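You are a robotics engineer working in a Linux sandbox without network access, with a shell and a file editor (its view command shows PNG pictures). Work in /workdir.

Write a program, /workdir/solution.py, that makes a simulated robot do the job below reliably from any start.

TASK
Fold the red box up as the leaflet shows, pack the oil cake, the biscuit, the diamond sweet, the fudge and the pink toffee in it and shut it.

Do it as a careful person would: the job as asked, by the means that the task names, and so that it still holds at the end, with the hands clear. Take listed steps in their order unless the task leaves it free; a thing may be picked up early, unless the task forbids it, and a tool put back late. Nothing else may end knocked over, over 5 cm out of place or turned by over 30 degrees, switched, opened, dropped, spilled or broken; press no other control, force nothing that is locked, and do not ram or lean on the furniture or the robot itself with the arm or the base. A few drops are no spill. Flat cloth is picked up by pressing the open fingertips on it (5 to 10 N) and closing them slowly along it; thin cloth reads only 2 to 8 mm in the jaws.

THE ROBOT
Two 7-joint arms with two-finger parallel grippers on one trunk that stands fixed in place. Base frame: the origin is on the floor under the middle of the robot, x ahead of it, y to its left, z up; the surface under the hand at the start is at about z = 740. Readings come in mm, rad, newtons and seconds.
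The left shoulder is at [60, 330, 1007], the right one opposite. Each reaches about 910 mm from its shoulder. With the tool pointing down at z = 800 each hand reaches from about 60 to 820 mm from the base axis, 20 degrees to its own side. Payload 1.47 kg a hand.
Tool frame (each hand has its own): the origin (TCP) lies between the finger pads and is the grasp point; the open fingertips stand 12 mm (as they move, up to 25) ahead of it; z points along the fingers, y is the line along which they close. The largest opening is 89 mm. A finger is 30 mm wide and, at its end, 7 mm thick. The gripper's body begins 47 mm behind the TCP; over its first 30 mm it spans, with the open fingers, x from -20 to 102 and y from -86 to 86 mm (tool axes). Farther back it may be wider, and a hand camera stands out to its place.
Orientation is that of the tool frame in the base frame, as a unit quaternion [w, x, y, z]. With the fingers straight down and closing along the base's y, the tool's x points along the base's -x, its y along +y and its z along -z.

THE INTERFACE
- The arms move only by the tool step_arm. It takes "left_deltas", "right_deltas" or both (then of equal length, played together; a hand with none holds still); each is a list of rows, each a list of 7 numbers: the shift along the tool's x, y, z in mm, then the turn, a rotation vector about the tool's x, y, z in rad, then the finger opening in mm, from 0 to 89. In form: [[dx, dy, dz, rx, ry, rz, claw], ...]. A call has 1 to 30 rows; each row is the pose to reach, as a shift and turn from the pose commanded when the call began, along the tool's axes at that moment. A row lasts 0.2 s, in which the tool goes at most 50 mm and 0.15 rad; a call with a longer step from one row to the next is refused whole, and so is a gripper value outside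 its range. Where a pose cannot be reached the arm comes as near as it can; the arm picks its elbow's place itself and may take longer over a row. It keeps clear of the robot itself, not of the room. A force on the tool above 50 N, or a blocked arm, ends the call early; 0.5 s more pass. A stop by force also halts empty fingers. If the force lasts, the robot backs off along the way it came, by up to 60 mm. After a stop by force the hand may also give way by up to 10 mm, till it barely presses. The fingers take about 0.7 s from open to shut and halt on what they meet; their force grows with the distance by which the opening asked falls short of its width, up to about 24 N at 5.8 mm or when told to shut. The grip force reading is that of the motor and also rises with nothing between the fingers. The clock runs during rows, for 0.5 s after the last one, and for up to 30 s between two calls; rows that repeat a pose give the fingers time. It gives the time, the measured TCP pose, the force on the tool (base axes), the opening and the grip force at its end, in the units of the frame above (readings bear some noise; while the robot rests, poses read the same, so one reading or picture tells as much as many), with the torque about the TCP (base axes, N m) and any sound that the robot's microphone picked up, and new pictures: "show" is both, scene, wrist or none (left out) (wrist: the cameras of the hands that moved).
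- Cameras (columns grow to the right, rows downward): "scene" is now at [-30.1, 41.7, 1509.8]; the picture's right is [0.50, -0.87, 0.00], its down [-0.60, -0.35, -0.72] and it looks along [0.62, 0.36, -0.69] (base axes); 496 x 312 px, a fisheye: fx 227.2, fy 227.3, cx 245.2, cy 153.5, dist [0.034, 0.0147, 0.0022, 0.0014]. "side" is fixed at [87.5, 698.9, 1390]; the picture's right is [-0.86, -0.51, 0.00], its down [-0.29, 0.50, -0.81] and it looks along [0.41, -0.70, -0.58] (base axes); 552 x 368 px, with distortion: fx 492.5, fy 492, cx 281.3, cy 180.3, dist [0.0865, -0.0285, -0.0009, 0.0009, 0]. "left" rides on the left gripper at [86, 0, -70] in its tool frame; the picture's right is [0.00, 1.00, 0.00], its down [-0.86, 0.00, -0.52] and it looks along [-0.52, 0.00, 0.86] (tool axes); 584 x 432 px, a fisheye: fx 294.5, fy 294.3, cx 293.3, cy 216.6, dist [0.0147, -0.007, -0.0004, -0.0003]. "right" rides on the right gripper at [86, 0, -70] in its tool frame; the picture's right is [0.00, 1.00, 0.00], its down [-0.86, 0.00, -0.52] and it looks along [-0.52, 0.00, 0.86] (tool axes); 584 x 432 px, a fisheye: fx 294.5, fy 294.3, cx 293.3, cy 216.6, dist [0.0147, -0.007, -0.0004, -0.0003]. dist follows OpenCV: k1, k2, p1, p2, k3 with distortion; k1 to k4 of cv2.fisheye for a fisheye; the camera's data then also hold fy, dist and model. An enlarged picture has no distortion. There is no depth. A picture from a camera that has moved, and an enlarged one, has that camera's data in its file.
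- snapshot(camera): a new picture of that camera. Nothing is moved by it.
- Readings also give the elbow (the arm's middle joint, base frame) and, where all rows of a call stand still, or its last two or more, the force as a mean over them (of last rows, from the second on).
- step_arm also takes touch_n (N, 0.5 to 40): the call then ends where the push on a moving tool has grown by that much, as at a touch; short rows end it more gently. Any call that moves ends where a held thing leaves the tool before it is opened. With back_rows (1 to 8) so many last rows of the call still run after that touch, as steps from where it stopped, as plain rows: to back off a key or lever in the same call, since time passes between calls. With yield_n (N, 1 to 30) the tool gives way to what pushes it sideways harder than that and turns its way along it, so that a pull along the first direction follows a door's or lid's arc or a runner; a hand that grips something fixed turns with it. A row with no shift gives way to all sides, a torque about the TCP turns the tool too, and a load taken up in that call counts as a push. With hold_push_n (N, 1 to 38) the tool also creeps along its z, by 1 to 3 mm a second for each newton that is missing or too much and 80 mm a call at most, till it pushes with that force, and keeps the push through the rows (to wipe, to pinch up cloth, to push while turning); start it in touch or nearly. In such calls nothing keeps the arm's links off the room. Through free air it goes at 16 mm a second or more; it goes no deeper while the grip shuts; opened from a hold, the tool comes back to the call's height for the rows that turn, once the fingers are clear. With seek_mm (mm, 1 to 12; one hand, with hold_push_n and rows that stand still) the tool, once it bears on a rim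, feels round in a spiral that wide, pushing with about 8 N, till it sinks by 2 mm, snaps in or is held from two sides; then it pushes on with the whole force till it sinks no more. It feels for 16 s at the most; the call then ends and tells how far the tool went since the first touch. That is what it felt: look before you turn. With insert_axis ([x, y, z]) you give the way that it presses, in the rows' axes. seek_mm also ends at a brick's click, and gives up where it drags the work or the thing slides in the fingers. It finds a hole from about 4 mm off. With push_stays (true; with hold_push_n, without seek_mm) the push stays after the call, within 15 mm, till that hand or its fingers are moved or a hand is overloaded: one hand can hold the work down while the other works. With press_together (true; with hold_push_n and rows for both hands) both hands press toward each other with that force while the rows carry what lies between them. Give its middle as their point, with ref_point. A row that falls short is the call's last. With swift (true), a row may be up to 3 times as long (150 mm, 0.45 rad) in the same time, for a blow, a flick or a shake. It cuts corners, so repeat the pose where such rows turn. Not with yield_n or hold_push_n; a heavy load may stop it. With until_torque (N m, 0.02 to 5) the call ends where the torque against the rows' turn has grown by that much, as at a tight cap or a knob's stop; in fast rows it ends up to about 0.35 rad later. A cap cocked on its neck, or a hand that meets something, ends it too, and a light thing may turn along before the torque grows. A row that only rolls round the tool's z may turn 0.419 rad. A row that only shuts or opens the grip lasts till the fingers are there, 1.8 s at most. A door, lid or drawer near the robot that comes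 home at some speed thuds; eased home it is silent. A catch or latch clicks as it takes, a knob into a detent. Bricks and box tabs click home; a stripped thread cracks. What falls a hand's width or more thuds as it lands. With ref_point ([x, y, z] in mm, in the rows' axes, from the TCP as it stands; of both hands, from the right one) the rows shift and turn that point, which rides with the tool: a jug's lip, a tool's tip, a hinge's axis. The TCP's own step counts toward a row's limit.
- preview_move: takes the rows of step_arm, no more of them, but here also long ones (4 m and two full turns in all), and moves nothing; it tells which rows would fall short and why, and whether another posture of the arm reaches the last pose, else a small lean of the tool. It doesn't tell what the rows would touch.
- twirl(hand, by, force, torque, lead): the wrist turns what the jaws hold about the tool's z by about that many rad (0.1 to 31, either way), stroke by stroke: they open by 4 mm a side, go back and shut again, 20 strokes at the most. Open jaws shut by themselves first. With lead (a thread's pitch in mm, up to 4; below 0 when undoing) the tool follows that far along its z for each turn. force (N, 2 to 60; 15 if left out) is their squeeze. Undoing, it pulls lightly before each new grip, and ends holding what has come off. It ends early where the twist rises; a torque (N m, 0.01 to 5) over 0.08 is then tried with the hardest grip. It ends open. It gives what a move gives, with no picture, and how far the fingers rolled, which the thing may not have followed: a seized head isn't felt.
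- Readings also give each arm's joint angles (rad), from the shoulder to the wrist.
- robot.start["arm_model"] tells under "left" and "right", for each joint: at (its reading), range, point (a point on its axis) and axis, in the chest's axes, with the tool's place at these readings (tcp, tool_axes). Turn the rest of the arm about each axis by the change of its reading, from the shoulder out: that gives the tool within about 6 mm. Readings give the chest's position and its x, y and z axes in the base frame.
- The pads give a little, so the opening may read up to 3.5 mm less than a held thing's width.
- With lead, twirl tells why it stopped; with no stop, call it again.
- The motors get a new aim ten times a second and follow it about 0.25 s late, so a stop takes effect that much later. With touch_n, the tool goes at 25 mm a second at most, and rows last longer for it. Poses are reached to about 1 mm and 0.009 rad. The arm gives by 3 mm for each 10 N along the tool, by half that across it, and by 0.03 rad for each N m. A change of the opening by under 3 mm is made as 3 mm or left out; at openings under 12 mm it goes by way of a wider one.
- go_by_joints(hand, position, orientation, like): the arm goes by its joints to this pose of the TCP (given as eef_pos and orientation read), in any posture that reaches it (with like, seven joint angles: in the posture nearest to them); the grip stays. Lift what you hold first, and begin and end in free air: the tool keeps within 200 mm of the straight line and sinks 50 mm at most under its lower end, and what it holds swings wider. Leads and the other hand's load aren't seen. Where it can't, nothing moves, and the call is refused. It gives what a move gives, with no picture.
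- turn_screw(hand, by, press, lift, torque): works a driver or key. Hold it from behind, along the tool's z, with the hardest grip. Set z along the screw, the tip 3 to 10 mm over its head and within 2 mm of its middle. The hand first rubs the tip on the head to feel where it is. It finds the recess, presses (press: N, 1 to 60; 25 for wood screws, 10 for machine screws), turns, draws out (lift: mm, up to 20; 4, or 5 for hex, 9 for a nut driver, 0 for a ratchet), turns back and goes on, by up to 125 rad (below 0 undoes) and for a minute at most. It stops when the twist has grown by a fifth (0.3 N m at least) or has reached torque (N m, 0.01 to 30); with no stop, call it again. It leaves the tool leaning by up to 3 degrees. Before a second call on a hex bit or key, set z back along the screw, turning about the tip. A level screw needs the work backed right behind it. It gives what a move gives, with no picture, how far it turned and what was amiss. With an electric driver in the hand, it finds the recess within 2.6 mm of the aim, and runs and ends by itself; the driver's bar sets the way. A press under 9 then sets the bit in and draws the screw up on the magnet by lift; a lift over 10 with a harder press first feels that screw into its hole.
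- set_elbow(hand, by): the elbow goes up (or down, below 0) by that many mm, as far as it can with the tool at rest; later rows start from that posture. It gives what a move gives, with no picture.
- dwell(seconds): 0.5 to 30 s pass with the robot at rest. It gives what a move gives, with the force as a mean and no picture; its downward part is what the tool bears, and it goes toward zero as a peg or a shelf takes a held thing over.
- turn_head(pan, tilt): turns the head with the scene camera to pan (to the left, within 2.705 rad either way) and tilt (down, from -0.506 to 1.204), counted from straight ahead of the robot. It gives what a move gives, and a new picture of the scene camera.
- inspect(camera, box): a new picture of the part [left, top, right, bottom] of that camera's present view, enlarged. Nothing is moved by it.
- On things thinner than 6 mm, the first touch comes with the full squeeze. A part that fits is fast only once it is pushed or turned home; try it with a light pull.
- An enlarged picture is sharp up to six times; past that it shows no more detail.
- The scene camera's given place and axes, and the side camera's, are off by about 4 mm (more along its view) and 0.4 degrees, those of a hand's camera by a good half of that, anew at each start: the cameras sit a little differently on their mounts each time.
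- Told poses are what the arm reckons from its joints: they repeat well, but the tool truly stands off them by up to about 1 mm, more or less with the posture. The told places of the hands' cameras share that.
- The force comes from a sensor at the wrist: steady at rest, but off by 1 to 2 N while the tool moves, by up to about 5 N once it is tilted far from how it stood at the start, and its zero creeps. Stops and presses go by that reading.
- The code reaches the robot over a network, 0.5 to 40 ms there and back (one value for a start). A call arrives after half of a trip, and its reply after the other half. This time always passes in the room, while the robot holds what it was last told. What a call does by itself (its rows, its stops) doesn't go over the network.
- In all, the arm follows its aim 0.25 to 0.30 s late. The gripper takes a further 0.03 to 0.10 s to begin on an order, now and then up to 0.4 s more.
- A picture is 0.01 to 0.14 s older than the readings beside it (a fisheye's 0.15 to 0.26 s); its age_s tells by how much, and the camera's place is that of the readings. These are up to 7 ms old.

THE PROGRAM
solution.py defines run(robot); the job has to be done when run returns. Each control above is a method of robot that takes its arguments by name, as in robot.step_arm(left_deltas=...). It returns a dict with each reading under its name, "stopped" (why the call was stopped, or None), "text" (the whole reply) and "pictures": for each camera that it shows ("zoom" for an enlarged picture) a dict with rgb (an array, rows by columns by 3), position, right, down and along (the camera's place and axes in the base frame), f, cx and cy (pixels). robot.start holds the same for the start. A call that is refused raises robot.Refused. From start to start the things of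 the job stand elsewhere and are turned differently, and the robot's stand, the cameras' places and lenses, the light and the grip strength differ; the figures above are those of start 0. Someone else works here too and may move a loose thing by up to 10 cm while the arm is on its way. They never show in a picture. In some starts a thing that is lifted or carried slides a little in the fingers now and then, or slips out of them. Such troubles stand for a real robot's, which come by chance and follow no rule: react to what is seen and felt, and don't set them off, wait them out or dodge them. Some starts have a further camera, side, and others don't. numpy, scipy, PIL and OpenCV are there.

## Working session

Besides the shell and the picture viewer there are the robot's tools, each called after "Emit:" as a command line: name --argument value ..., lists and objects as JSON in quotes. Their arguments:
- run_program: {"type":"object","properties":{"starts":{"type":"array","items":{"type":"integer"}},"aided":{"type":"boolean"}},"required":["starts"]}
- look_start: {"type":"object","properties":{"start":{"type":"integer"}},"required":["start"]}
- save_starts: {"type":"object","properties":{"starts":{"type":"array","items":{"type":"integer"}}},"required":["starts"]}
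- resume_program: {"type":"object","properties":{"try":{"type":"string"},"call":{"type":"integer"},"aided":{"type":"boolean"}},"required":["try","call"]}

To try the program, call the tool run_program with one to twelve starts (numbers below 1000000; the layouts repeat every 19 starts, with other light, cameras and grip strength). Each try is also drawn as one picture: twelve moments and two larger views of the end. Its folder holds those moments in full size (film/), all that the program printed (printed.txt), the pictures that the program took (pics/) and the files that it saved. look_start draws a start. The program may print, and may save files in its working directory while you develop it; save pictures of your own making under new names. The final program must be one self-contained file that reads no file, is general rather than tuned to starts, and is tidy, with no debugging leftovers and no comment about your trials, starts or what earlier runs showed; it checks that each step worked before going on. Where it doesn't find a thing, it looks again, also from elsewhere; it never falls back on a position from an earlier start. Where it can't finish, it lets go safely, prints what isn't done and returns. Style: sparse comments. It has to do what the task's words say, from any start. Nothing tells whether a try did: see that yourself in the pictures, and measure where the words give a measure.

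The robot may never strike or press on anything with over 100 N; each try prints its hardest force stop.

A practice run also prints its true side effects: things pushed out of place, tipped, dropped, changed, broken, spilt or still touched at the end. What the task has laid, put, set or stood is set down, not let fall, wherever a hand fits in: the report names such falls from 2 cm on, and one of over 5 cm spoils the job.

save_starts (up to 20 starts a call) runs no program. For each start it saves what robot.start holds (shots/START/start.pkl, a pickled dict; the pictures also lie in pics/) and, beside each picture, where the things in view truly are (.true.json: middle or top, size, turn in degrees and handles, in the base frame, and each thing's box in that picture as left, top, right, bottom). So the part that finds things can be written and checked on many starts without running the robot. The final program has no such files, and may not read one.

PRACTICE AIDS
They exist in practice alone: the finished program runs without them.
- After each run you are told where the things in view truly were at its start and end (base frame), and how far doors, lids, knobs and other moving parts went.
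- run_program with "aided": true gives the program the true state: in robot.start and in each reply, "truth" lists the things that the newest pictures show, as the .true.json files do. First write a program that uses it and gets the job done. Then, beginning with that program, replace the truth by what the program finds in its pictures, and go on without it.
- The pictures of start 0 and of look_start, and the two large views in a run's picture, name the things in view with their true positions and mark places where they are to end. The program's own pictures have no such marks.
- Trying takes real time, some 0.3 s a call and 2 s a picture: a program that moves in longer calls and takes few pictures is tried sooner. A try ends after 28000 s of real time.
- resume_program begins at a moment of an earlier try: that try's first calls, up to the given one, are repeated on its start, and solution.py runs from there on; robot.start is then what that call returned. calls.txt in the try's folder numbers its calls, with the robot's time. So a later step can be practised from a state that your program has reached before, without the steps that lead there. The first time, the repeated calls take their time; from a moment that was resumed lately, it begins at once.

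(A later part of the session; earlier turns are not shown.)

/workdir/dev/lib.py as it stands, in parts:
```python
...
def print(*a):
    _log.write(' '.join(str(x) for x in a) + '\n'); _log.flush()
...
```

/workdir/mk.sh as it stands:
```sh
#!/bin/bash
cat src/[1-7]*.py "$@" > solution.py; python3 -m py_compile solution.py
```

Emit:
run_program --starts '[228,235,247,249,254,256,260,265]' --aided true

```text
start 228: the program ran to its end; ended at 277 s after 141 calls; force stops 0; side effects: none; picture: runs/072_start228/film.png
truly, at the start (base frame, mm): red box middle [463.0, -102.0, 741.0], turned 172.0 degrees; oil cake middle [423.0, 190.0, 762.0], turned -88.0 degrees; red box inside top [462.0, -103.0, 743.0], turned 172.0 degrees; biscuit middle [462.0, 263.0, 756.0], turned -88.0 degrees; diamond sweet middle [505.0, 193.0, 756.0], turned -80.0 degrees; fudge middle [544.0, 266.0, 758.0], turned -4.0 degrees; pink toffee middle [587.0, 195.0, 757.0], turned -95.0 degrees; cotton wick middle [495.0, 402.0, 757.0], turned 90.0 degrees; cotton wick middle [445.0, 402.0, 757.0], turned 90.0 degrees; cotton wick middle [545.0, 402.0, 757.0], turned 90.0 degrees; cotton wick middle [395.0, 402.0, 757.0], turned 90.0 degrees; oil cup middle [496.0, 474.0, 751.0], turned 90.0 degrees; oil cup middle [392.0, 474.0, 751.0], turned 90.0 degrees; cotton wick middle [345.0, 402.0, 757.0], turned 90.0 degrees; red box front wall middle [477.0, 4.0, 741.0], turned to -0.0 degrees (shut 90.0, open 0.0); leaf-lined board middle [504.0, 229.0, 744.0], turned -88.0 degrees
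truly, at the end (base frame, mm): red box middle [415.0, -65.0, 741.0], turned -173.0 degrees; oil cake middle [423.0, 190.0, 762.0], turned -88.0 degrees; red box inside top [415.0, -67.0, 743.0], turned -173.0 degrees; biscuit middle [462.0, 263.0, 756.0], turned -88.0 degrees; diamond sweet middle [505.0, 193.0, 756.0], turned -80.0 degrees; fudge middle [544.0, 266.0, 758.0], turned -4.0 degrees; pink toffee middle [587.0, 195.0, 757.0], turned -95.0 degrees; red box left front ear middle [459.0, 23.0, 768.0], turned to 80.9 degrees (shut 90.0, open 0.0); red box right front ear middle [306.0, 27.0, 765.0], turned to -29.4 degrees (shut 90.0, open 0.0); red box inner wall middle [396.0, 97.0, 742.0], turned to 0.0 degrees (shut 90.0, open 0.0); red box lid middle [438.0, -272.0, 742.0], turned to -0.0 degrees (shut 90.0, open 0.0); red box right back ear middle [369.0, -153.0, 769.0], turned to 83.1 degrees (shut 90.0, open 0.0); red box left back ear middle [479.0, -140.0, 768.0], turned to 82.2 degrees (shut 90.0, open 0.0); red box wall top middle [399.0, 69.0, 742.0], turned to 0.2 degrees (shut 90.0, open 0.0); red box front wall middle [402.0, 41.0, 742.0], turned to 0.0 degrees (shut 90.0, open 0.0); red box back wall middle [427.0, -171.0, 742.0], turned to 0.0 degrees (shut 90.0, open 0.0)
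truly, parts that move: red box front wall turns from 90 (shut) to 0 (open) degrees: -0 at the start, -0 to -0 on the way, 0 at the end; red box wall top turns from 90 (shut) to 0 (open) degrees: 0 at the start, 0 to 0.2 on the way, 0.2 at the end; red box inner wall turns from 90 (shut) to 0 (open) degrees: 0 at the start, 0 to 0 on the way, 0 at the end; red box right front ear turns from 90 (shut) to 0 (open) degrees: -0 at the start, -54.8 to 0.1 on the way, -29.4 at the end; red box right side turns from 90 (shut) to 0 (open) degrees: -0 at the start, -0 to 153.6 on the way, 85.6 at the end; red box left front ear turns from 90 (shut) to 0 (open) degrees: -0 at the start, -28.4 to 148.1 on the way, 80.9 at the end; red box left side turns from 90 (shut) to 0 (open) degrees: -0 at the start, -0 to 146.9 on the way, 86.1 at the end; red box lid flap turns from 90 (shut) to 0 (open) degrees: 0 at the start, 0 to 0.4 on the way, 0.4 at the end
Gave up: short run. Not done: fold the tray, fold the lid, find the sweets, pack the oil cake, pack the biscuit, pack the diamond sweet, pack the fudge, pack the pink toffee, shut the box

start 235: the program ran to its end; ended at 270 s after 138 calls; force stops 0; side effects: none; picture: runs/072_start235/film.png
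truly, at the start (base frame, mm): red box middle [514.0, -292.0, 741.0], turned 173.0 degrees; oil cake middle [599.0, 124.0, 762.0], turned 109.0 degrees; red box inside top [514.0, -294.0, 743.0], turned 173.0 degrees; biscuit middle [584.0, 43.0, 756.0], turned 109.0 degrees; diamond sweet middle [521.0, 97.0, 756.0], turned 117.0 degrees; fudge middle [506.0, 16.0, 758.0], turned -167.0 degrees; pink toffee middle [444.0, 70.0, 757.0], turned 102.0 degrees; red box right side middle [408.0, -280.0, 741.0], turned to -0.0 degrees (shut 90.0, open 0.0); red box right front ear middle [420.0, -174.0, 741.0], turned to -0.0 degrees (shut 90.0, open 0.0); red box front wall middle [526.0, -186.0, 741.0], turned to -0.0 degrees (shut 90.0, open 0.0); red box wall top middle [529.0, -158.0, 741.0], turned to -0.0 degrees (shut 90.0, open 0.0); red box inner wall middle [533.0, -130.0, 741.0], turned to 0.0 degrees (shut 90.0, open 0.0); red box right back ear middle [396.0, -386.0, 741.0], turned to 0.0 degrees (shut 90.0, open 0.0); red box back wall middle [502.0, -399.0, 741.0], turned to -0.0 degrees (shut 90.0, open 0.0); red box left side middle [620.0, -305.0, 741.0], turned to -0.0 degrees (shut 90.0, open 0.0); red box left front ear middle [632.0, -198.0, 741.0], turned to -0.0 degrees (shut 90.0, open 0.0)
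truly, at the end (base frame, mm): red box middle [447.0, -278.0, 741.0], turned -179.0 degrees; oil cake middle [599.0, 124.0, 762.0], turned 109.0 degrees; red box inside top [447.0, -280.0, 743.0], turned -179.0 degrees; biscuit middle [584.0, 43.0, 756.0], turned 109.0 degrees; diamond sweet middle [521.0, 97.0, 756.0], turned 117.0 degrees; fudge middle [506.0, 16.0, 758.0], turned -167.0 degrees; pink toffee middle [444.0, 70.0, 757.0], turned 102.0 degrees; red box left front ear middle [500.0, -196.0, 769.0], turned to 82.9 degrees (shut 90.0, open 0.0); red box right front ear middle [352.0, -174.0, 765.0], turned to -19.1 degrees (shut 90.0, open 0.0); red box inner wall middle [445.0, -115.0, 742.0], turned to 0.0 degrees (shut 90.0, open 0.0); red box lid middle [451.0, -487.0, 742.0], turned to -0.0 degrees (shut 90.0, open 0.0); red box right back ear middle [392.0, -361.0, 769.0], turned to 83.9 degrees (shut 90.0, open 0.0); red box left back ear middle [504.0, -359.0, 769.0], turned to 82.8 degrees (shut 90.0, open 0.0); red box wall top middle [445.0, -143.0, 742.0], turned to 0.1 degrees (shut 90.0, open 0.0); red box front wall middle [446.0, -172.0, 742.0], turned to 0.0 degrees (shut 90.0, open 0.0); red box back wall middle [449.0, -385.0, 742.0], turned to 0.0 degrees (shut 90.0, open 0.0)
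truly, parts that move: red box right side turns from 90 (shut) to 0 (open) degrees: -0 at the start, -0 to 149.2 on the way, 84.2 at the end; red box right front ear turns from 90 (shut) to 0 (open) degrees: -0 at the start, -38 to -0 on the way, -19.1 at the end; red box front wall turns from 90 (shut) to 0 (open) degrees: -0 at the start, -0 to -0 on the way, 0 at the end; red box wall top turns from 90 (shut) to 0 (open) degrees: -0 at the start, -0 to 0.1 on the way, 0.1 at the end; red box inner wall turns from 90 (shut) to 0 (open) degrees: 0 at the start, 0 to 0 on the way, 0 at the end; red box right back ear turns from 90 (shut) to 0 (open) degrees: 0 at the start, -37.9 to 153.4 on the way, 83.9 at the end; red box back wall turns from 90 (shut) to 0 (open) degrees: -0 at the start, -0.1 to 0.2 on the way, 0 at the end; red box left side turns from 90 (shut) to 0 (open) degrees: -0 at the start, -0 to 147.8 on the way, 85.6 at the end
Gave up: short run. Not done: fold the tray, fold the lid, find the sweets, pack the oil cake, pack the biscuit, pack the diamond sweet, pack the fudge, pack the pink toffee, shut the box

start 247: the program ran to its end; ended at 279 s after 138 calls; force stops 0; side effects: none; picture: runs/072_start247/film.png
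truly, at the start (base frame, mm): red box middle [463.0, -102.0, 741.0], turned 172.0 degrees; oil cake middle [423.0, 190.0, 762.0], turned -88.0 degrees; red box inside top [462.0, -103.0, 743.0], turned 172.0 degrees; biscuit middle [462.0, 263.0, 756.0], turned -88.0 degrees; diamond sweet middle [505.0, 193.0, 756.0], turned -80.0 degrees; fudge middle [544.0, 266.0, 758.0], turned -4.0 degrees; pink toffee middle [587.0, 196.0, 757.0], turned -95.0 degrees; cotton wick middle [445.0, 402.0, 757.0], turned 90.0 degrees; cotton wick middle [495.0, 402.0, 757.0], turned 90.0 degrees; cotton wick middle [395.0, 402.0, 757.0], turned 90.0 degrees; cotton wick middle [545.0, 402.0, 757.0], turned 90.0 degrees; leaf-lined board middle [504.0, 229.0, 744.0], turned -88.0 degrees; cotton wick middle [345.0, 402.0, 757.0], turned 90.0 degrees; oil cup middle [496.0, 474.0, 751.0], turned 90.0 degrees; oil cup middle [392.0, 474.0, 751.0], turned 90.0 degrees; red box left front ear middle [583.0, -9.0, 741.0], turned to -0.0 degrees (shut 90.0, open 0.0)
truly, at the end (base frame, mm): red box middle [411.0, -61.0, 741.0], turned -172.0 degrees; oil cake middle [423.0, 190.0, 762.0], turned -88.0 degrees; red box inside top [411.0, -63.0, 743.0], turned -172.0 degrees; biscuit middle [462.0, 263.0, 756.0], turned -88.0 degrees; diamond sweet middle [505.0, 193.0, 756.0], turned -80.0 degrees; fudge middle [544.0, 266.0, 758.0], turned -4.0 degrees; pink toffee middle [587.0, 196.0, 757.0], turned -95.0 degrees; red box left front ear middle [453.0, 28.0, 768.0], turned to 80.7 degrees (shut 90.0, open 0.0); red box right front ear middle [305.0, 31.0, 766.0], turned to -18.0 degrees (shut 90.0, open 0.0); red box inner wall middle [388.0, 100.0, 742.0], turned to 0.0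 degrees (shut 90.0, open 0.0); red box lid middle [439.0, -267.0, 742.0], turned to -0.0 degrees (shut 90.0, open 0.0); red box left back ear middle [477.0, -135.0, 768.0], turned to 82.0 degrees (shut 90.0, open 0.0); red box right back ear middle [367.0, -150.0, 768.0], turned to 82.0 degrees (shut 90.0, open 0.0); red box wall top middle [392.0, 73.0, 742.0], turned to 0.2 degrees (shut 90.0, open 0.0); red box front wall middle [396.0, 45.0, 742.0], turned to 0.0 degrees (shut 90.0, open 0.0); red box back wall middle [425.0, -167.0, 742.0], turned to 0.0 degrees (shut 90.0, open 0.0)
truly, parts that move: red box left front ear turns from 90 (shut) to 0 (open) degrees: -0 at the start, -29 to 147.9 on the way, 80.7 at the end; red box front wall turns from 90 (shut) to 0 (open) degrees: -0 at the start, -0 to -0 on the way, 0 at the end; red box left side turns from 90 (shut) to 0 (open) degrees: -0 at the start, -0 to 147.1 on the way, 86.1 at the end; red box wall top turns from 90 (shut) to 0 (open) degrees: 0 at the start, 0 to 0.2 on the way, 0.2 at the end; red box inner wall turns from 90 (shut) to 0 (open) degrees: 0 at the start, 0 to 0 on the way, 0 at the end; red box lid flap turns from 90 (shut) to 0 (open) degrees: 0 at the start, 0 to 0.4 on the way, 0.4 at the end; red box right side turns from 90 (shut) to 0 (open) degrees: -0 at the start, -0 to 148.9 on the way, 86 at the end; red box right back ear turns from 90 (shut) to 0 (open) degrees: 0 at the start, -36.8 to 150 on the way, 82 at the end
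Gave up: short run. Not done: fold the tray, fold the lid, find the sweets, pack the oil cake, pack the biscuit, pack the diamond sweet, pack the fudge, pack the pink toffee, shut the box

start 249: the program ran to its end; ended at 270 s after 137 calls; force stops 0; side effects: none; picture: runs/072_start249/film.png
truly, at the start (base frame, mm): red box middle [536.0, -229.0, 741.0], turned -166.0 degrees; oil cake middle [587.0, 89.0, 762.0], turned 80.0 degrees; red box inside top [536.0, -231.0, 743.0], turned -166.0 degrees; biscuit middle [535.0, 25.0, 756.0], turned 80.0 degrees; diamond sweet middle [507.0, 103.0, 756.0], turned 88.0 degrees; fudge middle [454.0, 39.0, 758.0], turned 164.0 degrees; pink toffee middle [426.0, 117.0, 757.0], turned 73.0 degrees; red box right side middle [432.0, -254.0, 741.0], turned to -0.0 degrees (shut 90.0, open 0.0); cotton wick middle [395.0, 252.0, 757.0], turned 90.0 degrees; cotton wick middle [345.0, 252.0, 757.0], turned 90.0 degrees; red box right front ear middle [407.0, -150.0, 741.0], turned to -0.0 degrees (shut 90.0, open 0.0); cotton wick middle [445.0, 252.0, 757.0], turned 90.0 degrees; leaf-lined board middle [500.0, 68.0, 744.0], turned 80.0 degrees; cotton wick middle [495.0, 252.0, 757.0], turned 90.0 degrees; red box right back ear middle [457.0, -358.0, 741.0], turned to 0.0 degrees (shut 90.0, open 0.0); red box front wall middle [511.0, -125.0, 741.0], turned to -0.0 degrees (shut 90.0, open 0.0)
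truly, at the end (base frame, mm): red box middle [479.0, -250.0, 741.0], turned -173.0 degrees; oil cake middle [587.0, 89.0, 762.0], turned 80.0 degrees; red box inside top [479.0, -252.0, 743.0], turned -173.0 degrees; biscuit middle [535.0, 25.0, 756.0], turned 80.0 degrees; diamond sweet middle [507.0, 103.0, 756.0], turned 88.0 degrees; fudge middle [454.0, 39.0, 758.0], turned 164.0 degrees; pink toffee middle [426.0, 117.0, 757.0], turned 73.0 degrees; red box left front ear middle [523.0, -162.0, 769.0], turned to 81.8 degrees (shut 90.0, open 0.0); red box right front ear middle [376.0, -155.0, 766.0], turned to -13.9 degrees (shut 90.0, open 0.0); red box inner wall middle [459.0, -88.0, 742.0], turned to 0.0 degrees (shut 90.0, open 0.0); red box lid middle [504.0, -457.0, 742.0], turned to -0.0 degrees (shut 90.0, open 0.0); red box right back ear middle [433.0, -337.0, 769.0], turned to 84.1 degrees (shut 90.0, open 0.0); red box left back ear middle [544.0, -324.0, 769.0], turned to 84.7 degrees (shut 90.0, open 0.0); red box wall top middle [463.0, -116.0, 742.0], turned to 0.2 degrees (shut 90.0, open 0.0); red box front wall middle [466.0, -144.0, 742.0], turned to 0.0 degrees (shut 90.0, open 0.0); red box back wall middle [492.0, -356.0, 742.0], turned to 0.0 degrees (shut 90.0, open 0.0)
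truly, parts that move: red box right side turns from 90 (shut) to 0 (open) degrees: -0 at the start, -0 to 147.3 on the way, 84.3 at the end; red box right front ear turns from 90 (shut) to 0 (open) degrees: -0 at the start, -29.9 to -0 on the way, -13.9 at the end; red box right back ear turns from 90 (shut) to 0 (open) degrees: 0 at the start, -29.9 to 153.7 on the way, 84.1 at the end; red box front wall turns from 90 (shut) to 0 (open) degrees: -0 at the start, -0 to -0 on the way, 0 at the end; red box right lid wing turns from 90 (shut) to 0 (open) degrees: 0 at the start, 0 to 0.2 on the way, 0.1 at the end; red box back wall turns from 90 (shut) to 0 (open) degrees: -0 at the start, -0 to 0.2 on the way, 0 at the end; red box wall top turns from 90 (shut) to 0 (open) degrees: -0 at the start, -0 to 0.2 on the way, 0.2 at the end; red box inner wall turns from 90 (shut) to 0 (open) degrees: 0 at the start, 0 to 0.1 on the way, 0 at the end
Gave up: short run. Not done: fold the tray, fold the lid, find the sweets, pack the oil cake, pack the biscuit, pack the diamond sweet, pack the fudge, pack the pink toffee, shut the box

start 254: the program ran to its end; ended at 273 s after 136 calls; force stops 0; side effects: none; picture: runs/072_start254/film.png
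truly, at the start (base frame, mm): red box middle [514.0, -292.0, 741.0], turned 173.0 degrees; oil cake middle [599.0, 124.0, 762.0], turned 109.0 degrees; red box inside top [514.0, -294.0, 743.0], turned 173.0 degrees; biscuit middle [584.0, 43.0, 756.0], turned 109.0 degrees; diamond sweet middle [521.0, 97.0, 756.0], turned 117.0 degrees; fudge middle [506.0, 16.0, 758.0], turned -167.0 degrees; pink toffee middle [444.0, 70.0, 757.0], turned 102.0 degrees; cotton wick middle [445.0, 202.0, 757.0], turned 90.0 degrees; cotton wick middle [495.0, 202.0, 757.0], turned 90.0 degrees; oil cup middle [492.0, 274.0, 751.0], turned 90.0 degrees; cotton wick middle [545.0, 202.0, 757.0], turned 90.0 degrees; leaf-lined board middle [533.0, 63.0, 744.0], turned 109.0 degrees; cotton wick middle [595.0, 202.0, 757.0], turned 90.0 degrees; oil cup middle [440.0, 350.0, 751.0], turned 90.0 degrees; red box right front ear middle [420.0, -174.0, 741.0], turned to -0.0 degrees (shut 90.0, open 0.0); oil cup middle [596.0, 274.0, 751.0], turned 90.0 degrees
truly, at the end (base frame, mm): red box middle [446.0, -282.0, 741.0], turned -180.0 degrees; oil cake middle [599.0, 124.0, 762.0], turned 109.0 degrees; red box inside top [446.0, -283.0, 743.0], turned -180.0 degrees; biscuit middle [584.0, 43.0, 756.0], turned 109.0 degrees; diamond sweet middle [521.0, 97.0, 756.0], turned 117.0 degrees; fudge middle [506.0, 16.0, 758.0], turned -167.0 degrees; pink toffee middle [444.0, 70.0, 757.0], turned 102.0 degrees; red box left front ear middle [500.0, -199.0, 768.0], turned to 81.4 degrees (shut 90.0, open 0.0); red box right front ear middle [356.0, -176.0, 766.0], turned to -12.4 degrees (shut 90.0, open 0.0); red box inner wall middle [445.0, -119.0, 742.0], turned to 0.0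 degrees (shut 90.0, open 0.0); red box lid middle [448.0, -490.0, 742.0], turned to -0.0 degrees (shut 90.0, open 0.0); red box right back ear middle [391.0, -363.0, 769.0], turned to 83.9 degrees (shut 90.0, open 0.0); red box left back ear middle [502.0, -363.0, 768.0], turned to 83.4 degrees (shut 90.0, open 0.0); red box wall top middle [446.0, -147.0, 742.0], turned to 0.1 degrees (shut 90.0, open 0.0); red box front wall middle [446.0, -175.0, 742.0], turned to 0.0 degrees (shut 90.0, open 0.0); red box back wall middle [447.0, -388.0, 742.0], turned to 0.0 degrees (shut 90.0, open 0.0)
truly, parts that move: red box right front ear turns from 90 (shut) to 0 (open) degrees: -0 at the start, -27.9 to -0 on the way, -12.4 at the end; red box right side turns from 90 (shut) to 0 (open) degrees: -0 at the start, -0 to 146.8 on the way, 84.5 at the end; red box front wall turns from 90 (shut) to 0 (open) degrees: -0 at the start, -0 to -0 on the way, 0 at the end; red box wall top turns from 90 (shut) to 0 (open) degrees: -0 at the start, -0 to 0.1 on the way, 0.1 at the end; red box inner wall turns from 90 (shut) to 0 (open) degrees: 0 at the start, 0 to 0.1 on the way, 0 at the end; red box right back ear turns from 90 (shut) to 0 (open) degrees: 0 at the start, -27.9 to 153.5 on the way, 83.9 at the end; red box right lid wing turns from 90 (shut) to 0 (open) degrees: 0 at the start, 0 to 0.2 on the way, 0.1 at the end; red box lid turns from 90 (shut) to 0 (open) degrees: 0 at the start, 0 to 0 on the way, -0 at the end
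Gave up: short run. Not done: fold the tray, fold the lid, find the sweets, pack the oil cake, pack the biscuit, pack the diamond sweet, pack the fudge, pack the pink toffee, shut the box

start 256: the program ran to its end; ended at 298 s after 152 calls; force stops 0; side effects: none; picture: runs/072_start256/film.png
truly, at the start (base frame, mm): red box middle [417.0, -115.0, 741.0], turned -110.0 degrees; oil cake middle [445.0, 86.0, 762.0], turned -101.0 degrees; red box inside top [419.0, -116.0, 743.0], turned -110.0 degrees; biscuit middle [499.0, 149.0, 756.0], turned -101.0 degrees; diamond sweet middle [525.0, 71.0, 756.0], turned -93.0 degrees; fudge middle [579.0, 134.0, 758.0], turned -17.0 degrees; pink toffee middle [606.0, 55.0, 757.0], turned -108.0 degrees; red box back wall middle [518.0, -152.0, 741.0], turned to -0.0 degrees (shut 90.0, open 0.0); red box right side middle [381.0, -216.0, 741.0], turned to -0.0 degrees (shut 90.0, open 0.0); cotton wick middle [395.0, 252.0, 757.0], turned 90.0 degrees; cotton wick middle [445.0, 252.0, 757.0], turned 90.0 degrees; red box right back ear middle [481.0, -252.0, 741.0], turned to 0.0 degrees (shut 90.0, open 0.0); cotton wick middle [495.0, 252.0, 757.0], turned 90.0 degrees; red box left side middle [453.0, -15.0, 741.0], turned to -0.0 degrees (shut 90.0, open 0.0); red box front wall middle [317.0, -79.0, 741.0], turned to -0.0 degrees (shut 90.0, open 0.0); red box left back ear middle [553.0, -51.0, 741.0], turned to 0.0 degrees (shut 90.0, open 0.0)
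truly, at the end (base frame, mm): red box middle [456.0, -212.0, 741.0], turned -174.0 degrees; oil cake middle [445.0, 86.0, 762.0], turned -101.0 degrees; red box inside top [456.0, -214.0, 743.0], turned -174.0 degrees; biscuit middle [499.0, 149.0, 756.0], turned -101.0 degrees; diamond sweet middle [525.0, 71.0, 756.0], turned -93.0 degrees; fudge middle [579.0, 134.0, 758.0], turned -17.0 degrees; pink toffee middle [606.0, 55.0, 757.0], turned -108.0 degrees; red box left front ear middle [501.0, -124.0, 769.0], turned to 81.5 degrees (shut 90.0, open 0.0); red box right front ear middle [349.0, -119.0, 765.0], turned to -26.9 degrees (shut 90.0, open 0.0); red box inner wall middle [438.0, -50.0, 742.0], turned to -0.0 degrees (shut 90.0, open 0.0); red box lid middle [479.0, -419.0, 742.0], turned to -0.0 degrees (shut 90.0, open 0.0); red box right back ear middle [410.0, -299.0, 768.0], turned to 83.0 degrees (shut 90.0, open 0.0); red box left back ear middle [521.0, -287.0, 769.0], turned to 83.7 degrees (shut 90.0, open 0.0); red box wall top middle [441.0, -78.0, 742.0], turned to 0.2 degrees (shut 90.0, open 0.0); red box front wall middle [444.0, -106.0, 742.0], turned to 0.0 degrees (shut 90.0, open 0.0); red box back wall middle [468.0, -318.0, 742.0], turned to 0.0 degrees (shut 90.0, open 0.0)
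truly, parts that move: red box back wall turns from 90 (shut) to 0 (open) degrees: -0 at the start, -0 to 0.2 on the way, 0 at the end; red box right side turns from 90 (shut) to 0 (open) degrees: -0 at the start, -0 to 152.5 on the way, 85.9 at the end; red box right back ear turns from 90 (shut) to 0 (open) degrees: 0 at the start, -50.8 to 151.7 on the way, 83 at the end; red box left side turns from 90 (shut) to 0 (open) degrees: -0 at the start, -0 to 146.9 on the way, 85.6 at the end; red box front wall turns from 90 (shut) to 0 (open) degrees: -0 at the start, -0 to -0 on the way, 0 at the end; red box left back ear turns from 90 (shut) to 0 (open) degrees: 0 at the start, -28.2 to 152.9 on the way, 83.7 at the end; red box wall top turns from 90 (shut) to 0 (open) degrees: -0 at the start, -0 to 0.3 on the way, 0.2 at the end; red box left front ear turns from 90 (shut) to 0 (open) degrees: -0 at the start, -28.2 to 149.9 on the way, 81.5 at the end
Gave up: short run. Not done: fold the tray, fold the lid, find the sweets, pack the oil cake, pack the biscuit, pack the diamond sweet, pack the fudge, pack the pink toffee, shut the box

start 260: the program ran to its end; ended at 293 s after 149 calls; force stops 0; side effects: none; picture: runs/072_start260/film.png
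truly, at the start (base frame, mm): red box middle [402.0, -33.0, 741.0], turned -98.0 degrees; oil cake middle [599.0, 198.0, 762.0], turned 68.0 degrees; red box inside top [404.0, -33.0, 743.0], turned -98.0 degrees; biscuit middle [534.0, 146.0, 756.0], turned 68.0 degrees; diamond sweet middle [523.0, 228.0, 756.0], turned 76.0 degrees; fudge middle [458.0, 177.0, 758.0], turned 152.0 degrees; pink toffee middle [447.0, 259.0, 757.0], turned 61.0 degrees; cotton wick middle [445.0, 352.0, 757.0], turned 90.0 degrees; cotton wick middle [395.0, 352.0, 757.0], turned 90.0 degrees; cotton wick middle [495.0, 352.0, 757.0], turned 90.0 degrees; cotton wick middle [345.0, 352.0, 757.0], turned 90.0 degrees; cotton wick middle [545.0, 352.0, 757.0], turned 90.0 degrees; leaf-lined board middle [510.0, 195.0, 744.0], turned 68.0 degrees; oil cup middle [392.0, 424.0, 751.0], turned 90.0 degrees; oil cup middle [496.0, 424.0, 751.0], turned 90.0 degrees; oil cup middle [444.0, 500.0, 751.0], turned 90.0 degrees
truly, at the end (base frame, mm): red box middle [453.0, -143.0, 741.0], turned -178.0 degrees; oil cake middle [599.0, 198.0, 762.0], turned 68.0 degrees; red box inside top [453.0, -145.0, 743.0], turned -178.0 degrees; biscuit middle [534.0, 146.0, 756.0], turned 68.0 degrees; diamond sweet middle [523.0, 228.0, 756.0], turned 76.0 degrees; fudge middle [458.0, 177.0, 758.0], turned 152.0 degrees; pink toffee middle [447.0, 259.0, 757.0], turned 61.0 degrees; red box left front ear middle [503.0, -59.0, 767.0], turned to 81.5 degrees (shut 90.0, open 0.0); red box right front ear middle [357.0, -41.0, 766.0], turned to -17.5 degrees (shut 90.0, open 0.0); red box lid middle [461.0, -352.0, 741.0], turned to -0.0 degrees (shut 90.0, open 0.0); red box inner wall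 middle [447.0, 20.0, 742.0], turned to 0.0 degrees (shut 90.0, open 0.0); red box right back ear middle [400.0, -227.0, 769.0], turned to 83.4 degrees (shut 90.0, open 0.0); red box left back ear middle [511.0, -223.0, 767.0], turned to 82.8 degrees (shut 90.0, open 0.0); red box wall top middle [448.0, -8.0, 742.0], turned to 0.2 degrees (shut 90.0, open 0.0); red box front wall middle [449.0, -37.0, 742.0], turned to 0.0 degrees (shut 90.0, open 0.0); red box back wall middle [457.0, -250.0, 741.0], turned to 0.0 degrees (shut 90.0, open 0.0)
truly, parts that move: red box right side turns from 90 (shut) to 0 (open) degrees: -0 at the start, -0 to 148.5 on the way, 84.8 at the end; red box right front ear turns from 90 (shut) to 0 (open) degrees: -0 at the start, -35.5 to 0.1 on the way, -17.5 at the end; red box front wall turns from 90 (shut) to 0 (open) degrees: -0 at the start, -0 to -0 on the way, 0 at the end; red box right back ear turns from 90 (shut) to 0 (open) degrees: 0 at the start, -35.4 to 152.5 on the way, 83.4 at the end; red box left side turns from 90 (shut) to 0 (open) degrees: -0 at the start, -0 to 151.2 on the way, 88.2 at the end; red box left front ear turns from 90 (shut) to 0 (open) degrees: -0 at the start, -45.6 to 148.9 on the way, 81.5 at the end; red box wall top turns from 90 (shut) to 0 (open) degrees: -0 at the start, -0 to 0.2 on the way, 0.2 at the end; red box inner wall turns from 90 (shut) to 0 (open) degrees: 0 at the start, 0 to 0 on the way, 0 at the end
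Gave up: short run. Not done: fold the tray, fold the lid, find the sweets, pack the oil cake, pack the biscuit, pack the diamond sweet, pack the fudge, pack the pink toffee, shut the box

start 265: the program ran to its end; ended at 287 s after 145 calls; force stops 0; side effects: none; picture: runs/072_start265/film.png
truly, at the start (base frame, mm): red box middle [385.0, -151.0, 741.0], turned -115.0 degrees; oil cake middle [395.0, 141.0, 762.0], turned -112.0 degrees; red box inside top [387.0, -151.0, 743.0], turned -115.0 degrees; biscuit middle [461.0, 193.0, 756.0], turned -112.0 degrees; diamond sweet middle [471.0, 111.0, 756.0], turned -104.0 degrees; fudge middle [537.0, 162.0, 758.0], turned -28.0 degrees; pink toffee middle [547.0, 80.0, 757.0], turned -119.0 degrees; red box back wall middle [482.0, -196.0, 741.0], turned to -0.0 degrees (shut 90.0, open 0.0); red box left back ear middle [527.0, -100.0, 741.0], turned to 0.0 degrees (shut 90.0, open 0.0); red box right back ear middle [436.0, -292.0, 741.0], turned to 0.0 degrees (shut 90.0, open 0.0); red box lid middle [574.0, -240.0, 741.0], turned to 0.0 degrees (shut 90.0, open 0.0); red box left side middle [431.0, -54.0, 741.0], turned to -0.0 degrees (shut 90.0, open 0.0); red box right side middle [340.0, -247.0, 741.0], turned to -0.0 degrees (shut 90.0, open 0.0); red box left lid wing middle [618.0, -154.0, 741.0], turned to 0.0 degrees (shut 90.0, open 0.0); red box right lid wing middle [535.0, -328.0, 741.0], turned to 0.0 degrees (shut 90.0, open 0.0); cotton wick middle [395.0, 302.0, 757.0], turned 90.0 degrees
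truly, at the end (base frame, mm): red box middle [461.0, -177.0, 742.0], turned -173.0 degrees; oil cake middle [395.0, 141.0, 762.0], turned -112.0 degrees; red box inside top [462.0, -178.0, 743.0], turned -173.0 degrees; biscuit middle [461.0, 193.0, 756.0], turned -112.0 degrees; diamond sweet middle [471.0, 111.0, 756.0], turned -104.0 degrees; fudge middle [537.0, 162.0, 758.0], turned -28.0 degrees; pink toffee middle [547.0, 80.0, 757.0], turned -119.0 degrees; red box left front ear middle [504.0, -88.0, 768.0], turned to 81.3 degrees (shut 90.0, open 0.0); red box right front ear middle [359.0, -82.0, 766.0], turned to -12.4 degrees (shut 90.0, open 0.0); red box inner wall middle [441.0, -15.0, 742.0], turned to -0.0 degrees (shut 90.0, open 0.0); red box lid middle [487.0, -383.0, 741.0], turned to 0.0 degrees (shut 90.0, open 0.0); red box wall top middle [445.0, -42.0, 742.0], turned to 0.2 degrees (shut 90.0, open 0.0); red box right back ear middle [416.0, -265.0, 769.0], turned to 82.3 degrees (shut 90.0, open 0.0); red box left back ear middle [526.0, -251.0, 768.0], turned to 82.1 degrees (shut 90.0, open 0.0); red box front wall middle [448.0, -71.0, 742.0], turned to 0.0 degrees (shut 90.0, open 0.0); red box back wall middle [475.0, -282.0, 742.0], turned to -0.0 degrees (shut 90.0, open 0.0)
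truly, parts that move: red box back wall turns from 90 (shut) to 0 (open) degrees: -0 at the start, -0 to 0.2 on the way, -0 at the end; red box left back ear turns from 90 (shut) to 0 (open) degrees: 0 at the start, -43.7 to 150.4 on the way, 82.1 at the end; red box right back ear turns from 90 (shut) to 0 (open) degrees: 0 at the start, -27.9 to 150.4 on the way, 82.3 at the end; red box lid turns from 90 (shut) to 0 (open) degrees: 0 at the start, 0 to 0 on the way, 0 at the end; red box left side turns from 90 (shut) to 0 (open) degrees: -0 at the start, -0 to 150.7 on the way, 87.8 at the end; red box right side turns from 90 (shut) to 0 (open) degrees: -0 at the start, -0 to 146.6 on the way, 84.6 at the end; red box left lid wing turns from 90 (shut) to 0 (open) degrees: 0 at the start, 0 to 0.2 on the way, 0.2 at the end; red box right lid wing turns from 90 (shut) to 0 (open) degrees: 0 at the start, 0 to 0.4 on the way, 0.3 at the end
Gave up: short run. Not done: fold the tray, fold the lid, find the sweets, pack the oil cake, pack the biscuit, pack the diamond sweet, pack the fudge, pack the pink toffee, shut the box
```

```bash
cd /workdir; for d in runs/072_*; do echo "## $d"; grep -E "INJECT|False|STOP|REFUSED|Error|ODD|arc<|-> None \[.*\]   $" $d/log.txt | grep -vE "arrange|let_go|overview" | sed -E 's/ q=.*\]//; s/ ERR=[^]]*\]//; s/ODD left hand out of reach, approached as far as the arm can//' | cut -c1-130 | head -12; done; grep -E "swing<fold_side|fold_side<g" runs/072_start235/log.txt | head -4 | cut -c1-200
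```

```text
## runs/072_start228
   == INJECT 1 slip2
   == fold_side (1,) -> False [414.6 -61.7 186.6]   
[72] 129.0 arc<lift_side  |l F=[9.4 0.6 0.6] w=42.4 gf=4.7 RS=34
[73] 130.9 arc<lift_side  |l F=[ 7.  -1.1  2.7] w=42.0 gf=3.5 RS=56
[93] 177.7 arc<lift_side  |r F=[-8.6  0.3  0.5] w=42.4 gf=4.8 LS=31
[94] 179.6 arc<lift_side  |r F=[-6.8  0.1  2.6] w=42.0 gf=4.4 LS=49
## runs/072_start235
   == INJECT 1 slip2
   == fold_side (1,) -> False [ 446.3 -268.3  180.3]   
[68] 118.7 arc<lift_side  |l F=[10.2 -0.9  0.8] w=41.5 gf=5.8 RS=32
[69] 120.6 arc<lift_side  |l F=[ 6.7 -0.4  3.2] w=41.1 gf=4.1 RS=58
[73] 138.5 fold_side<g  |l F=[-0.1 -0.4  0.6] w=0.0 ERRrot=[   2. -353.    2.] : row 22 (row 22: the arm would meet the other arm;
[90] 167.4 arc<lift_side  |r F=[-8.9  1.   0.2] w=41.1 gf=5.1 LS=33
[91] 169.4 arc<lift_side  |r F=[-7.6  1.4  2.4] w=41.1 gf=3.7 LS=48
## runs/072_start247
[55] 102.4 arc<lift_side  |l F=[11.1 -0.   0.1] w=42.4 gf=5.9 RS=24
[56] 104.3 arc<lift_side  |l F=[11.9 -3.4  7.2] w=42.4 gf=7.0 RS=48
   == INJECT -1 half
[76] 151.1 arc<lift_side  |r F=[-9.6  0.2  0.6] w=42.0 gf=4.8 LS=32
[77] 153.1 arc<lift_side  |r F=[-7.6  0.5  2.5] w=41.6 gf=4.3 LS=50
   == fold_side (-1,) -> False [412.2 -59.4 187.8]   
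   == bite ('right', 180, 131.5, 12.5) -> None [412.2 -59.4 187.8]   
## runs/072_start249
   == INJECT 1 slip2
   == fold_side (1,) -> False [ 477.9 -240.9  186.6]   
[68] 119.2 arc<lift_side  |l F=[11.7 -1.1  0.8] w=42.2 gf=5.6 RS=30
[69] 121.1 arc<lift_side  |l F=[6.4 0.1 1.8] w=41.3 gf=2.8 RS=60
[89] 168.8 arc<lift_side  |r F=[-0.  -0.1  0. ] w=40.3 LS=7
[90] 170.8 arc<lift_side  |r F=[0.1 0.1 0. ] w=40.3
## runs/072_start254
[50] 89.7 arc<lift_side  |l F=[12.3 -0.8  0.2] w=41.5 gf=5.6 RS=23
[51] 92.2 arc<lift_side  |l F=[12.2 -3.6  7. ] w=41.5 gf=6.6 RS=48
[55] 110.3 fold_side<g  |l F=[0.6 0.5 0.3] w=0.0 ERRrot=[   0. -349.   -4.] : row 22 (row 22: the arm would meet the other arm; sh
   == INJECT -1 slip
   == fold_side (-1,) -> False [ 445.9 -271.8  180.3]   
[88] 170.2 arc<lift_side  |r F=[-8.1  0.8  0.8] w=41.5 gf=4.4 LS=38
[89] 172.2 arc<lift_side  |r F=[-5.7  0.7  1.3] w=41.1 gf=2.8 LS=55
## runs/072_start256
   == INJECT 1 stop
[60] 107.1 arc<lift_side  |l F=[12.1 -1.9  0.5] w=42.3 gf=5.7 RS=24
[61] 108.8 arc<lift_side  |l F=[12.7 -4.8  5.4] w=42.3 gf=7.0 : row 6 (row 6: the arm would meet the other arm; short by 5.0 mm an
[62] 109.6 arc<lift_side  |l F=[12.4 -4.8  5.3] w=42.3 gf=7.0 : row 1 (row 1: the arm would meet the other arm; short by 15.0 mm a
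[83] 144.8 arc<lift_side  |l F=[ 4.1  0.5 -1.1] w=41.2 gf=1.7 RS=47
[84] 146.8 arc<lift_side  |l F=[ 2.6  0.2 -1.8] w=40.7 gf=1.7 RS=60
[104] 193.6 arc<lift_side  |r F=[-8.6  0.2  0.1] w=41.2 gf=4.2 LS=31
[105] 195.5 arc<lift_side  |r F=[ 0.1  0.1 -0.2] w=39.6 LS=13
## runs/072_start260
[65] 116.3 arc<lift_side  |l F=[11.7 -1.1  1.3] w=42.5 gf=6.1 RS=25
[66] 118.2 arc<lift_side  |l F=[11.9 -3.   6.8] w=42.8 gf=6.7 RS=47
   == INJECT -1 half
[87] 165.9 arc<lift_side  |r F=[-9.8  0.1  0.9] w=42.2 gf=4.9 LS=32
[88] 167.8 arc<lift_side  |r F=[-7.7  0.4  2.4] w=41.5 gf=4.1 LS=48
   == fold_side (-1,) -> False [ 451.1 -139.1  182.2]   
   == bite ('right', 180, 131.5, 12.5) -> None [ 451.1 -139.1  182.2]   
## runs/072_start265
[55] 99.2 arc<lift_side  |l F=[ 9.9 -0.2 -0.7] w=42.2 gf=4.6 RS=24
[56] 101.2 arc<lift_side  |l F=[10.8 -2.2  4.8] w=42.5 gf=5.8 RS=45
   == INJECT -1 stop
[76] 149.5 arc<lift_side  |r F=[-9.3  0.6  0.6] w=41.1 gf=4.5 LS=31
[77] 151.5 arc<lift_side  |r F=[-0.3  0.3  0.1] w=39.6 LS=10
[97] 186.5 arc<lift_side  |r F=[-7.5  0.8  0.8] w=41.1 gf=3.8 LS=41
[98] 188.4 arc<lift_side  |r F=[-5.4  0.9  1.1] w=40.7 gf=3.0 LS=56
[38] 69.8 swing<fold_side go_by_joints |r F=[0.3 0.2 0. ] w=88.7 q=[-56 -11  35 131   7  58  64]
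[39] 72.4 fold_side<g  |l F=[-0.1  0.   0.1] w=39.4 q=[ 41  56  40  78 -45  59   1] |r F=[-0.9  0.6 -0.4] w=0.0 q=[-44  17  44 141  28  31  64]
[51] 90.6 fold_side<g  |l F=[ 0.4 -0.2  0.2] w=0.0 q=[ 42  43  40  89 -45  60   8]
[52] 91.6 fold_side<g  |l F=[ 0.   0.4 -0.1] w=40.1 q=[ 41  48  42  76 -39  68  -3]
```

```bash
cd /workdir && for r in 071_start230 071_start234 071_start231; do echo "## $r"; grep -B8 -A5 -m1 "pick  -> False" runs/$r/log.txt | sed -E 's/ q=\[[^]]*\]//' | cut -c1-150; done; grep -B22 -m1 "pack ('pink toffee',) -> False" runs/071_start233/log.txt | sed -E 's/ q=\[[^]]*\]//' | cut -c1-150 | tail -16
```

```text
## 071_start230
      see oil cake [586.8  89.2   0. ] 0.78 err=[-0.2  0.2] -0
      see biscuit [535.2  24.8   0. ] 0.66 err=[ 0.2 -0.2] -0
      see diamond sweet [506.4 102.4  54. ] 0.79 err=[-0.6 -0.6] -1
   == spot ('oil cake',) -> None [ 448.5 -161.8  180.7]   
[207] 462.9 fly<pick  |l F=[-0.5  0.8 -0.3] w=62.8 <oil cake [558.0, 85.0, 762.0] 79.0 0>
[208] 463.7 pick<g  |l F=[-0.3  0.5 -0.4] w=62.8
[209] 465.3 touch<pick  |l F=[-0.1  0.4  0.2] w=62.8
[210] 466.4 pick<g  |l F=[-0.1  0.4 -0.3] w=62.8
   == pick  -> False [ 448.5 -161.8  180.7]   
   == pack ('oil cake',) -> False [ 448.5 -161.8  180.7]   
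[211] 468.2 fly<view  |l F=[-0.1  0.4 -0.1] w=88.9
[212]  picture<view snapshot
      see oil cake [556.4  84.8   0. ] 0.79 err=[-0.6 -0.2] -0
      see biscuit [534.8  24.4   0. ] 0.66 err=[-0.2 -0.6] -0
## 071_start234
      see oil cake [394.8 114.4   0. ] 0.75 err=[1.8 1.4] -0
      see biscuit [430.8 188.4   0. ] 0.7 err=[0.8 1.4] -0
      see diamond sweet [474.8 116.8  66. ] 0.87 err=[-0.2 -1.2] -2
   == spot ('oil cake',) -> None [ 451.  -132.1  179.8]   
[216] 469.6 fly<pick  |l F=[-0.1  0.6  0. ] w=62.7 <oil cake [421.0, 125.0, 762.0] -86.0 0>
[217] 470.4 pick<g  |l F=[0.3 0.6 0.6] w=62.7
[218] 472.2 touch<pick  |l F=[0.3 0.2 0.9] w=63.1
[219] 473.4 pick<g  |l F=[0.5 0.7 0.3] w=62.7
   == pick  -> False [ 451.  -132.1  179.8]   
   == pack ('oil cake',) -> False [ 451.  -132.1  179.8]   
[220] 475.1 fly<view  |l F=[0.4 0.4 0.4] w=88.9
[221]  picture<view snapshot
      see oil cake [422.  126.8   0. ] 0.77 err=[1.  1.8] -0
      see biscuit [431.2 188.8   0. ] 0.67 err=[1.2 1.8] -0
## 071_start231
[327] 701.7 pick<g  |l F=[-0.3 -0.6  0. ] w=50.0 <pink toffee [602.0, 125.0, 757.0] 111.0 0>
[328] 705.7 touch<pick  |l F=[-0.4  0.   0.5] w=50.0
[329] 706.6 pick<g  |l F=[-0.4 -0.4 -0.1] w=50.0
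[330] 708.4 squeeze<pick  |l F=[-0.5 -0.4 -0.1] w=31.6
[331] 710.2 squeeze<pick  |l F=[-0.5 -0.4 -0.2] w=30.8
[332] 711.9 squeeze<pick  |l F=[-0.5 -0.3 -0.2] w=29.6
[333] 713.3 pick<g  |l F=[-0.5 -0.3 -0.2] w=49.6
[334] 714.7 pick<g  |l F=[-0.5 -0.7 -0.4] w=49.6
   == pick  -> False [ 440.6 -144.6  180. ]   
   == pack ('pink toffee',) -> False [ 440.6 -144.6  180. ]   
[335] 716.7 fly<view  |l F=[-0.3 -0.2 -0.2] w=88.8
[336]  picture<view snapshot
      see pink toffee [602.  125.6  30. ] 0.76 err=[-0.   0.6] 9
[337] 718.5 fly<view  |l F=[-0.8 -0.3 -0.2] w=88.8
[325] 700.6 touch<put  |l F=[ 0.2  0.3 -0.3] w=31.9
[326] 704.6 touch<put  |l F=[ 0.3 -0.   0.2] w=31.9
[327] 706.2 put<g  |l F=[ 0.2 -0.  -0.5] w=40.9
[328] 707.8 put<g  |l F=[ 0.2  0.6 -0.5] w=40.9
   == put ('pink toffee', array([ 402.9, -162.8,  360.3]), 0) -> True [ 449.8 -133.5  180.3]   
[329] 709.7 fly<view  |l F=[ 0.3 -0.1 -0.2] w=88.7
[330]  picture<view snapshot
   == look  -> None [ 449.9 -133.9  180.2] err=[1.1 0.9 0.2]  [0.84]
[331] 713.3 fly<view  |l F=[-0.7 -0.2 -0.4] w=88.7
[332]  picture<view snapshot
      see pink toffee [578.8  78.   30. ] 0.53 err=[-0.2  4. ] 5
[333] 715.1 fly<view  |l F=[ 0.2  0.4 -0.2] w=88.7
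[334]  picture<view snapshot
      see pink toffee [577.2  71.2  24. ] 0.83 err=[-1.8 -2.8] -1
   == spot ('pink toffee',) -> None [ 449.9 -133.9  180.2]   
   == pack ('pink toffee',) -> False [ 449.9 -133.9  180.2]   
```

```bash
cd /workdir && ./mk.sh && python3 - <<'E'
import ast,re
s=open('/workdir/solution.py').read(); t=ast.parse(s)
names=[n.name for n in ast.walk(t) if isinstance(n,(ast.FunctionDef,ast.ClassDef))]+[x.id for n in t.body if isinstance(n,ast.Assign) for g in n.targets for x in ast.walk(g) if isinstance(x,ast.Name)]
print([n for n in names if len(re.findall(r'\b'+n+r'\b',s))<2])
print(max(map(len,s.split('\n'))), len(s.split('\n')), re.findall(r'open\(|pickle|truth|print\(',s))
E
cp solution.py good_v1.py
```

```text
[]
129 1404 ['print(', 'print(', 'print(', 'print(']
```

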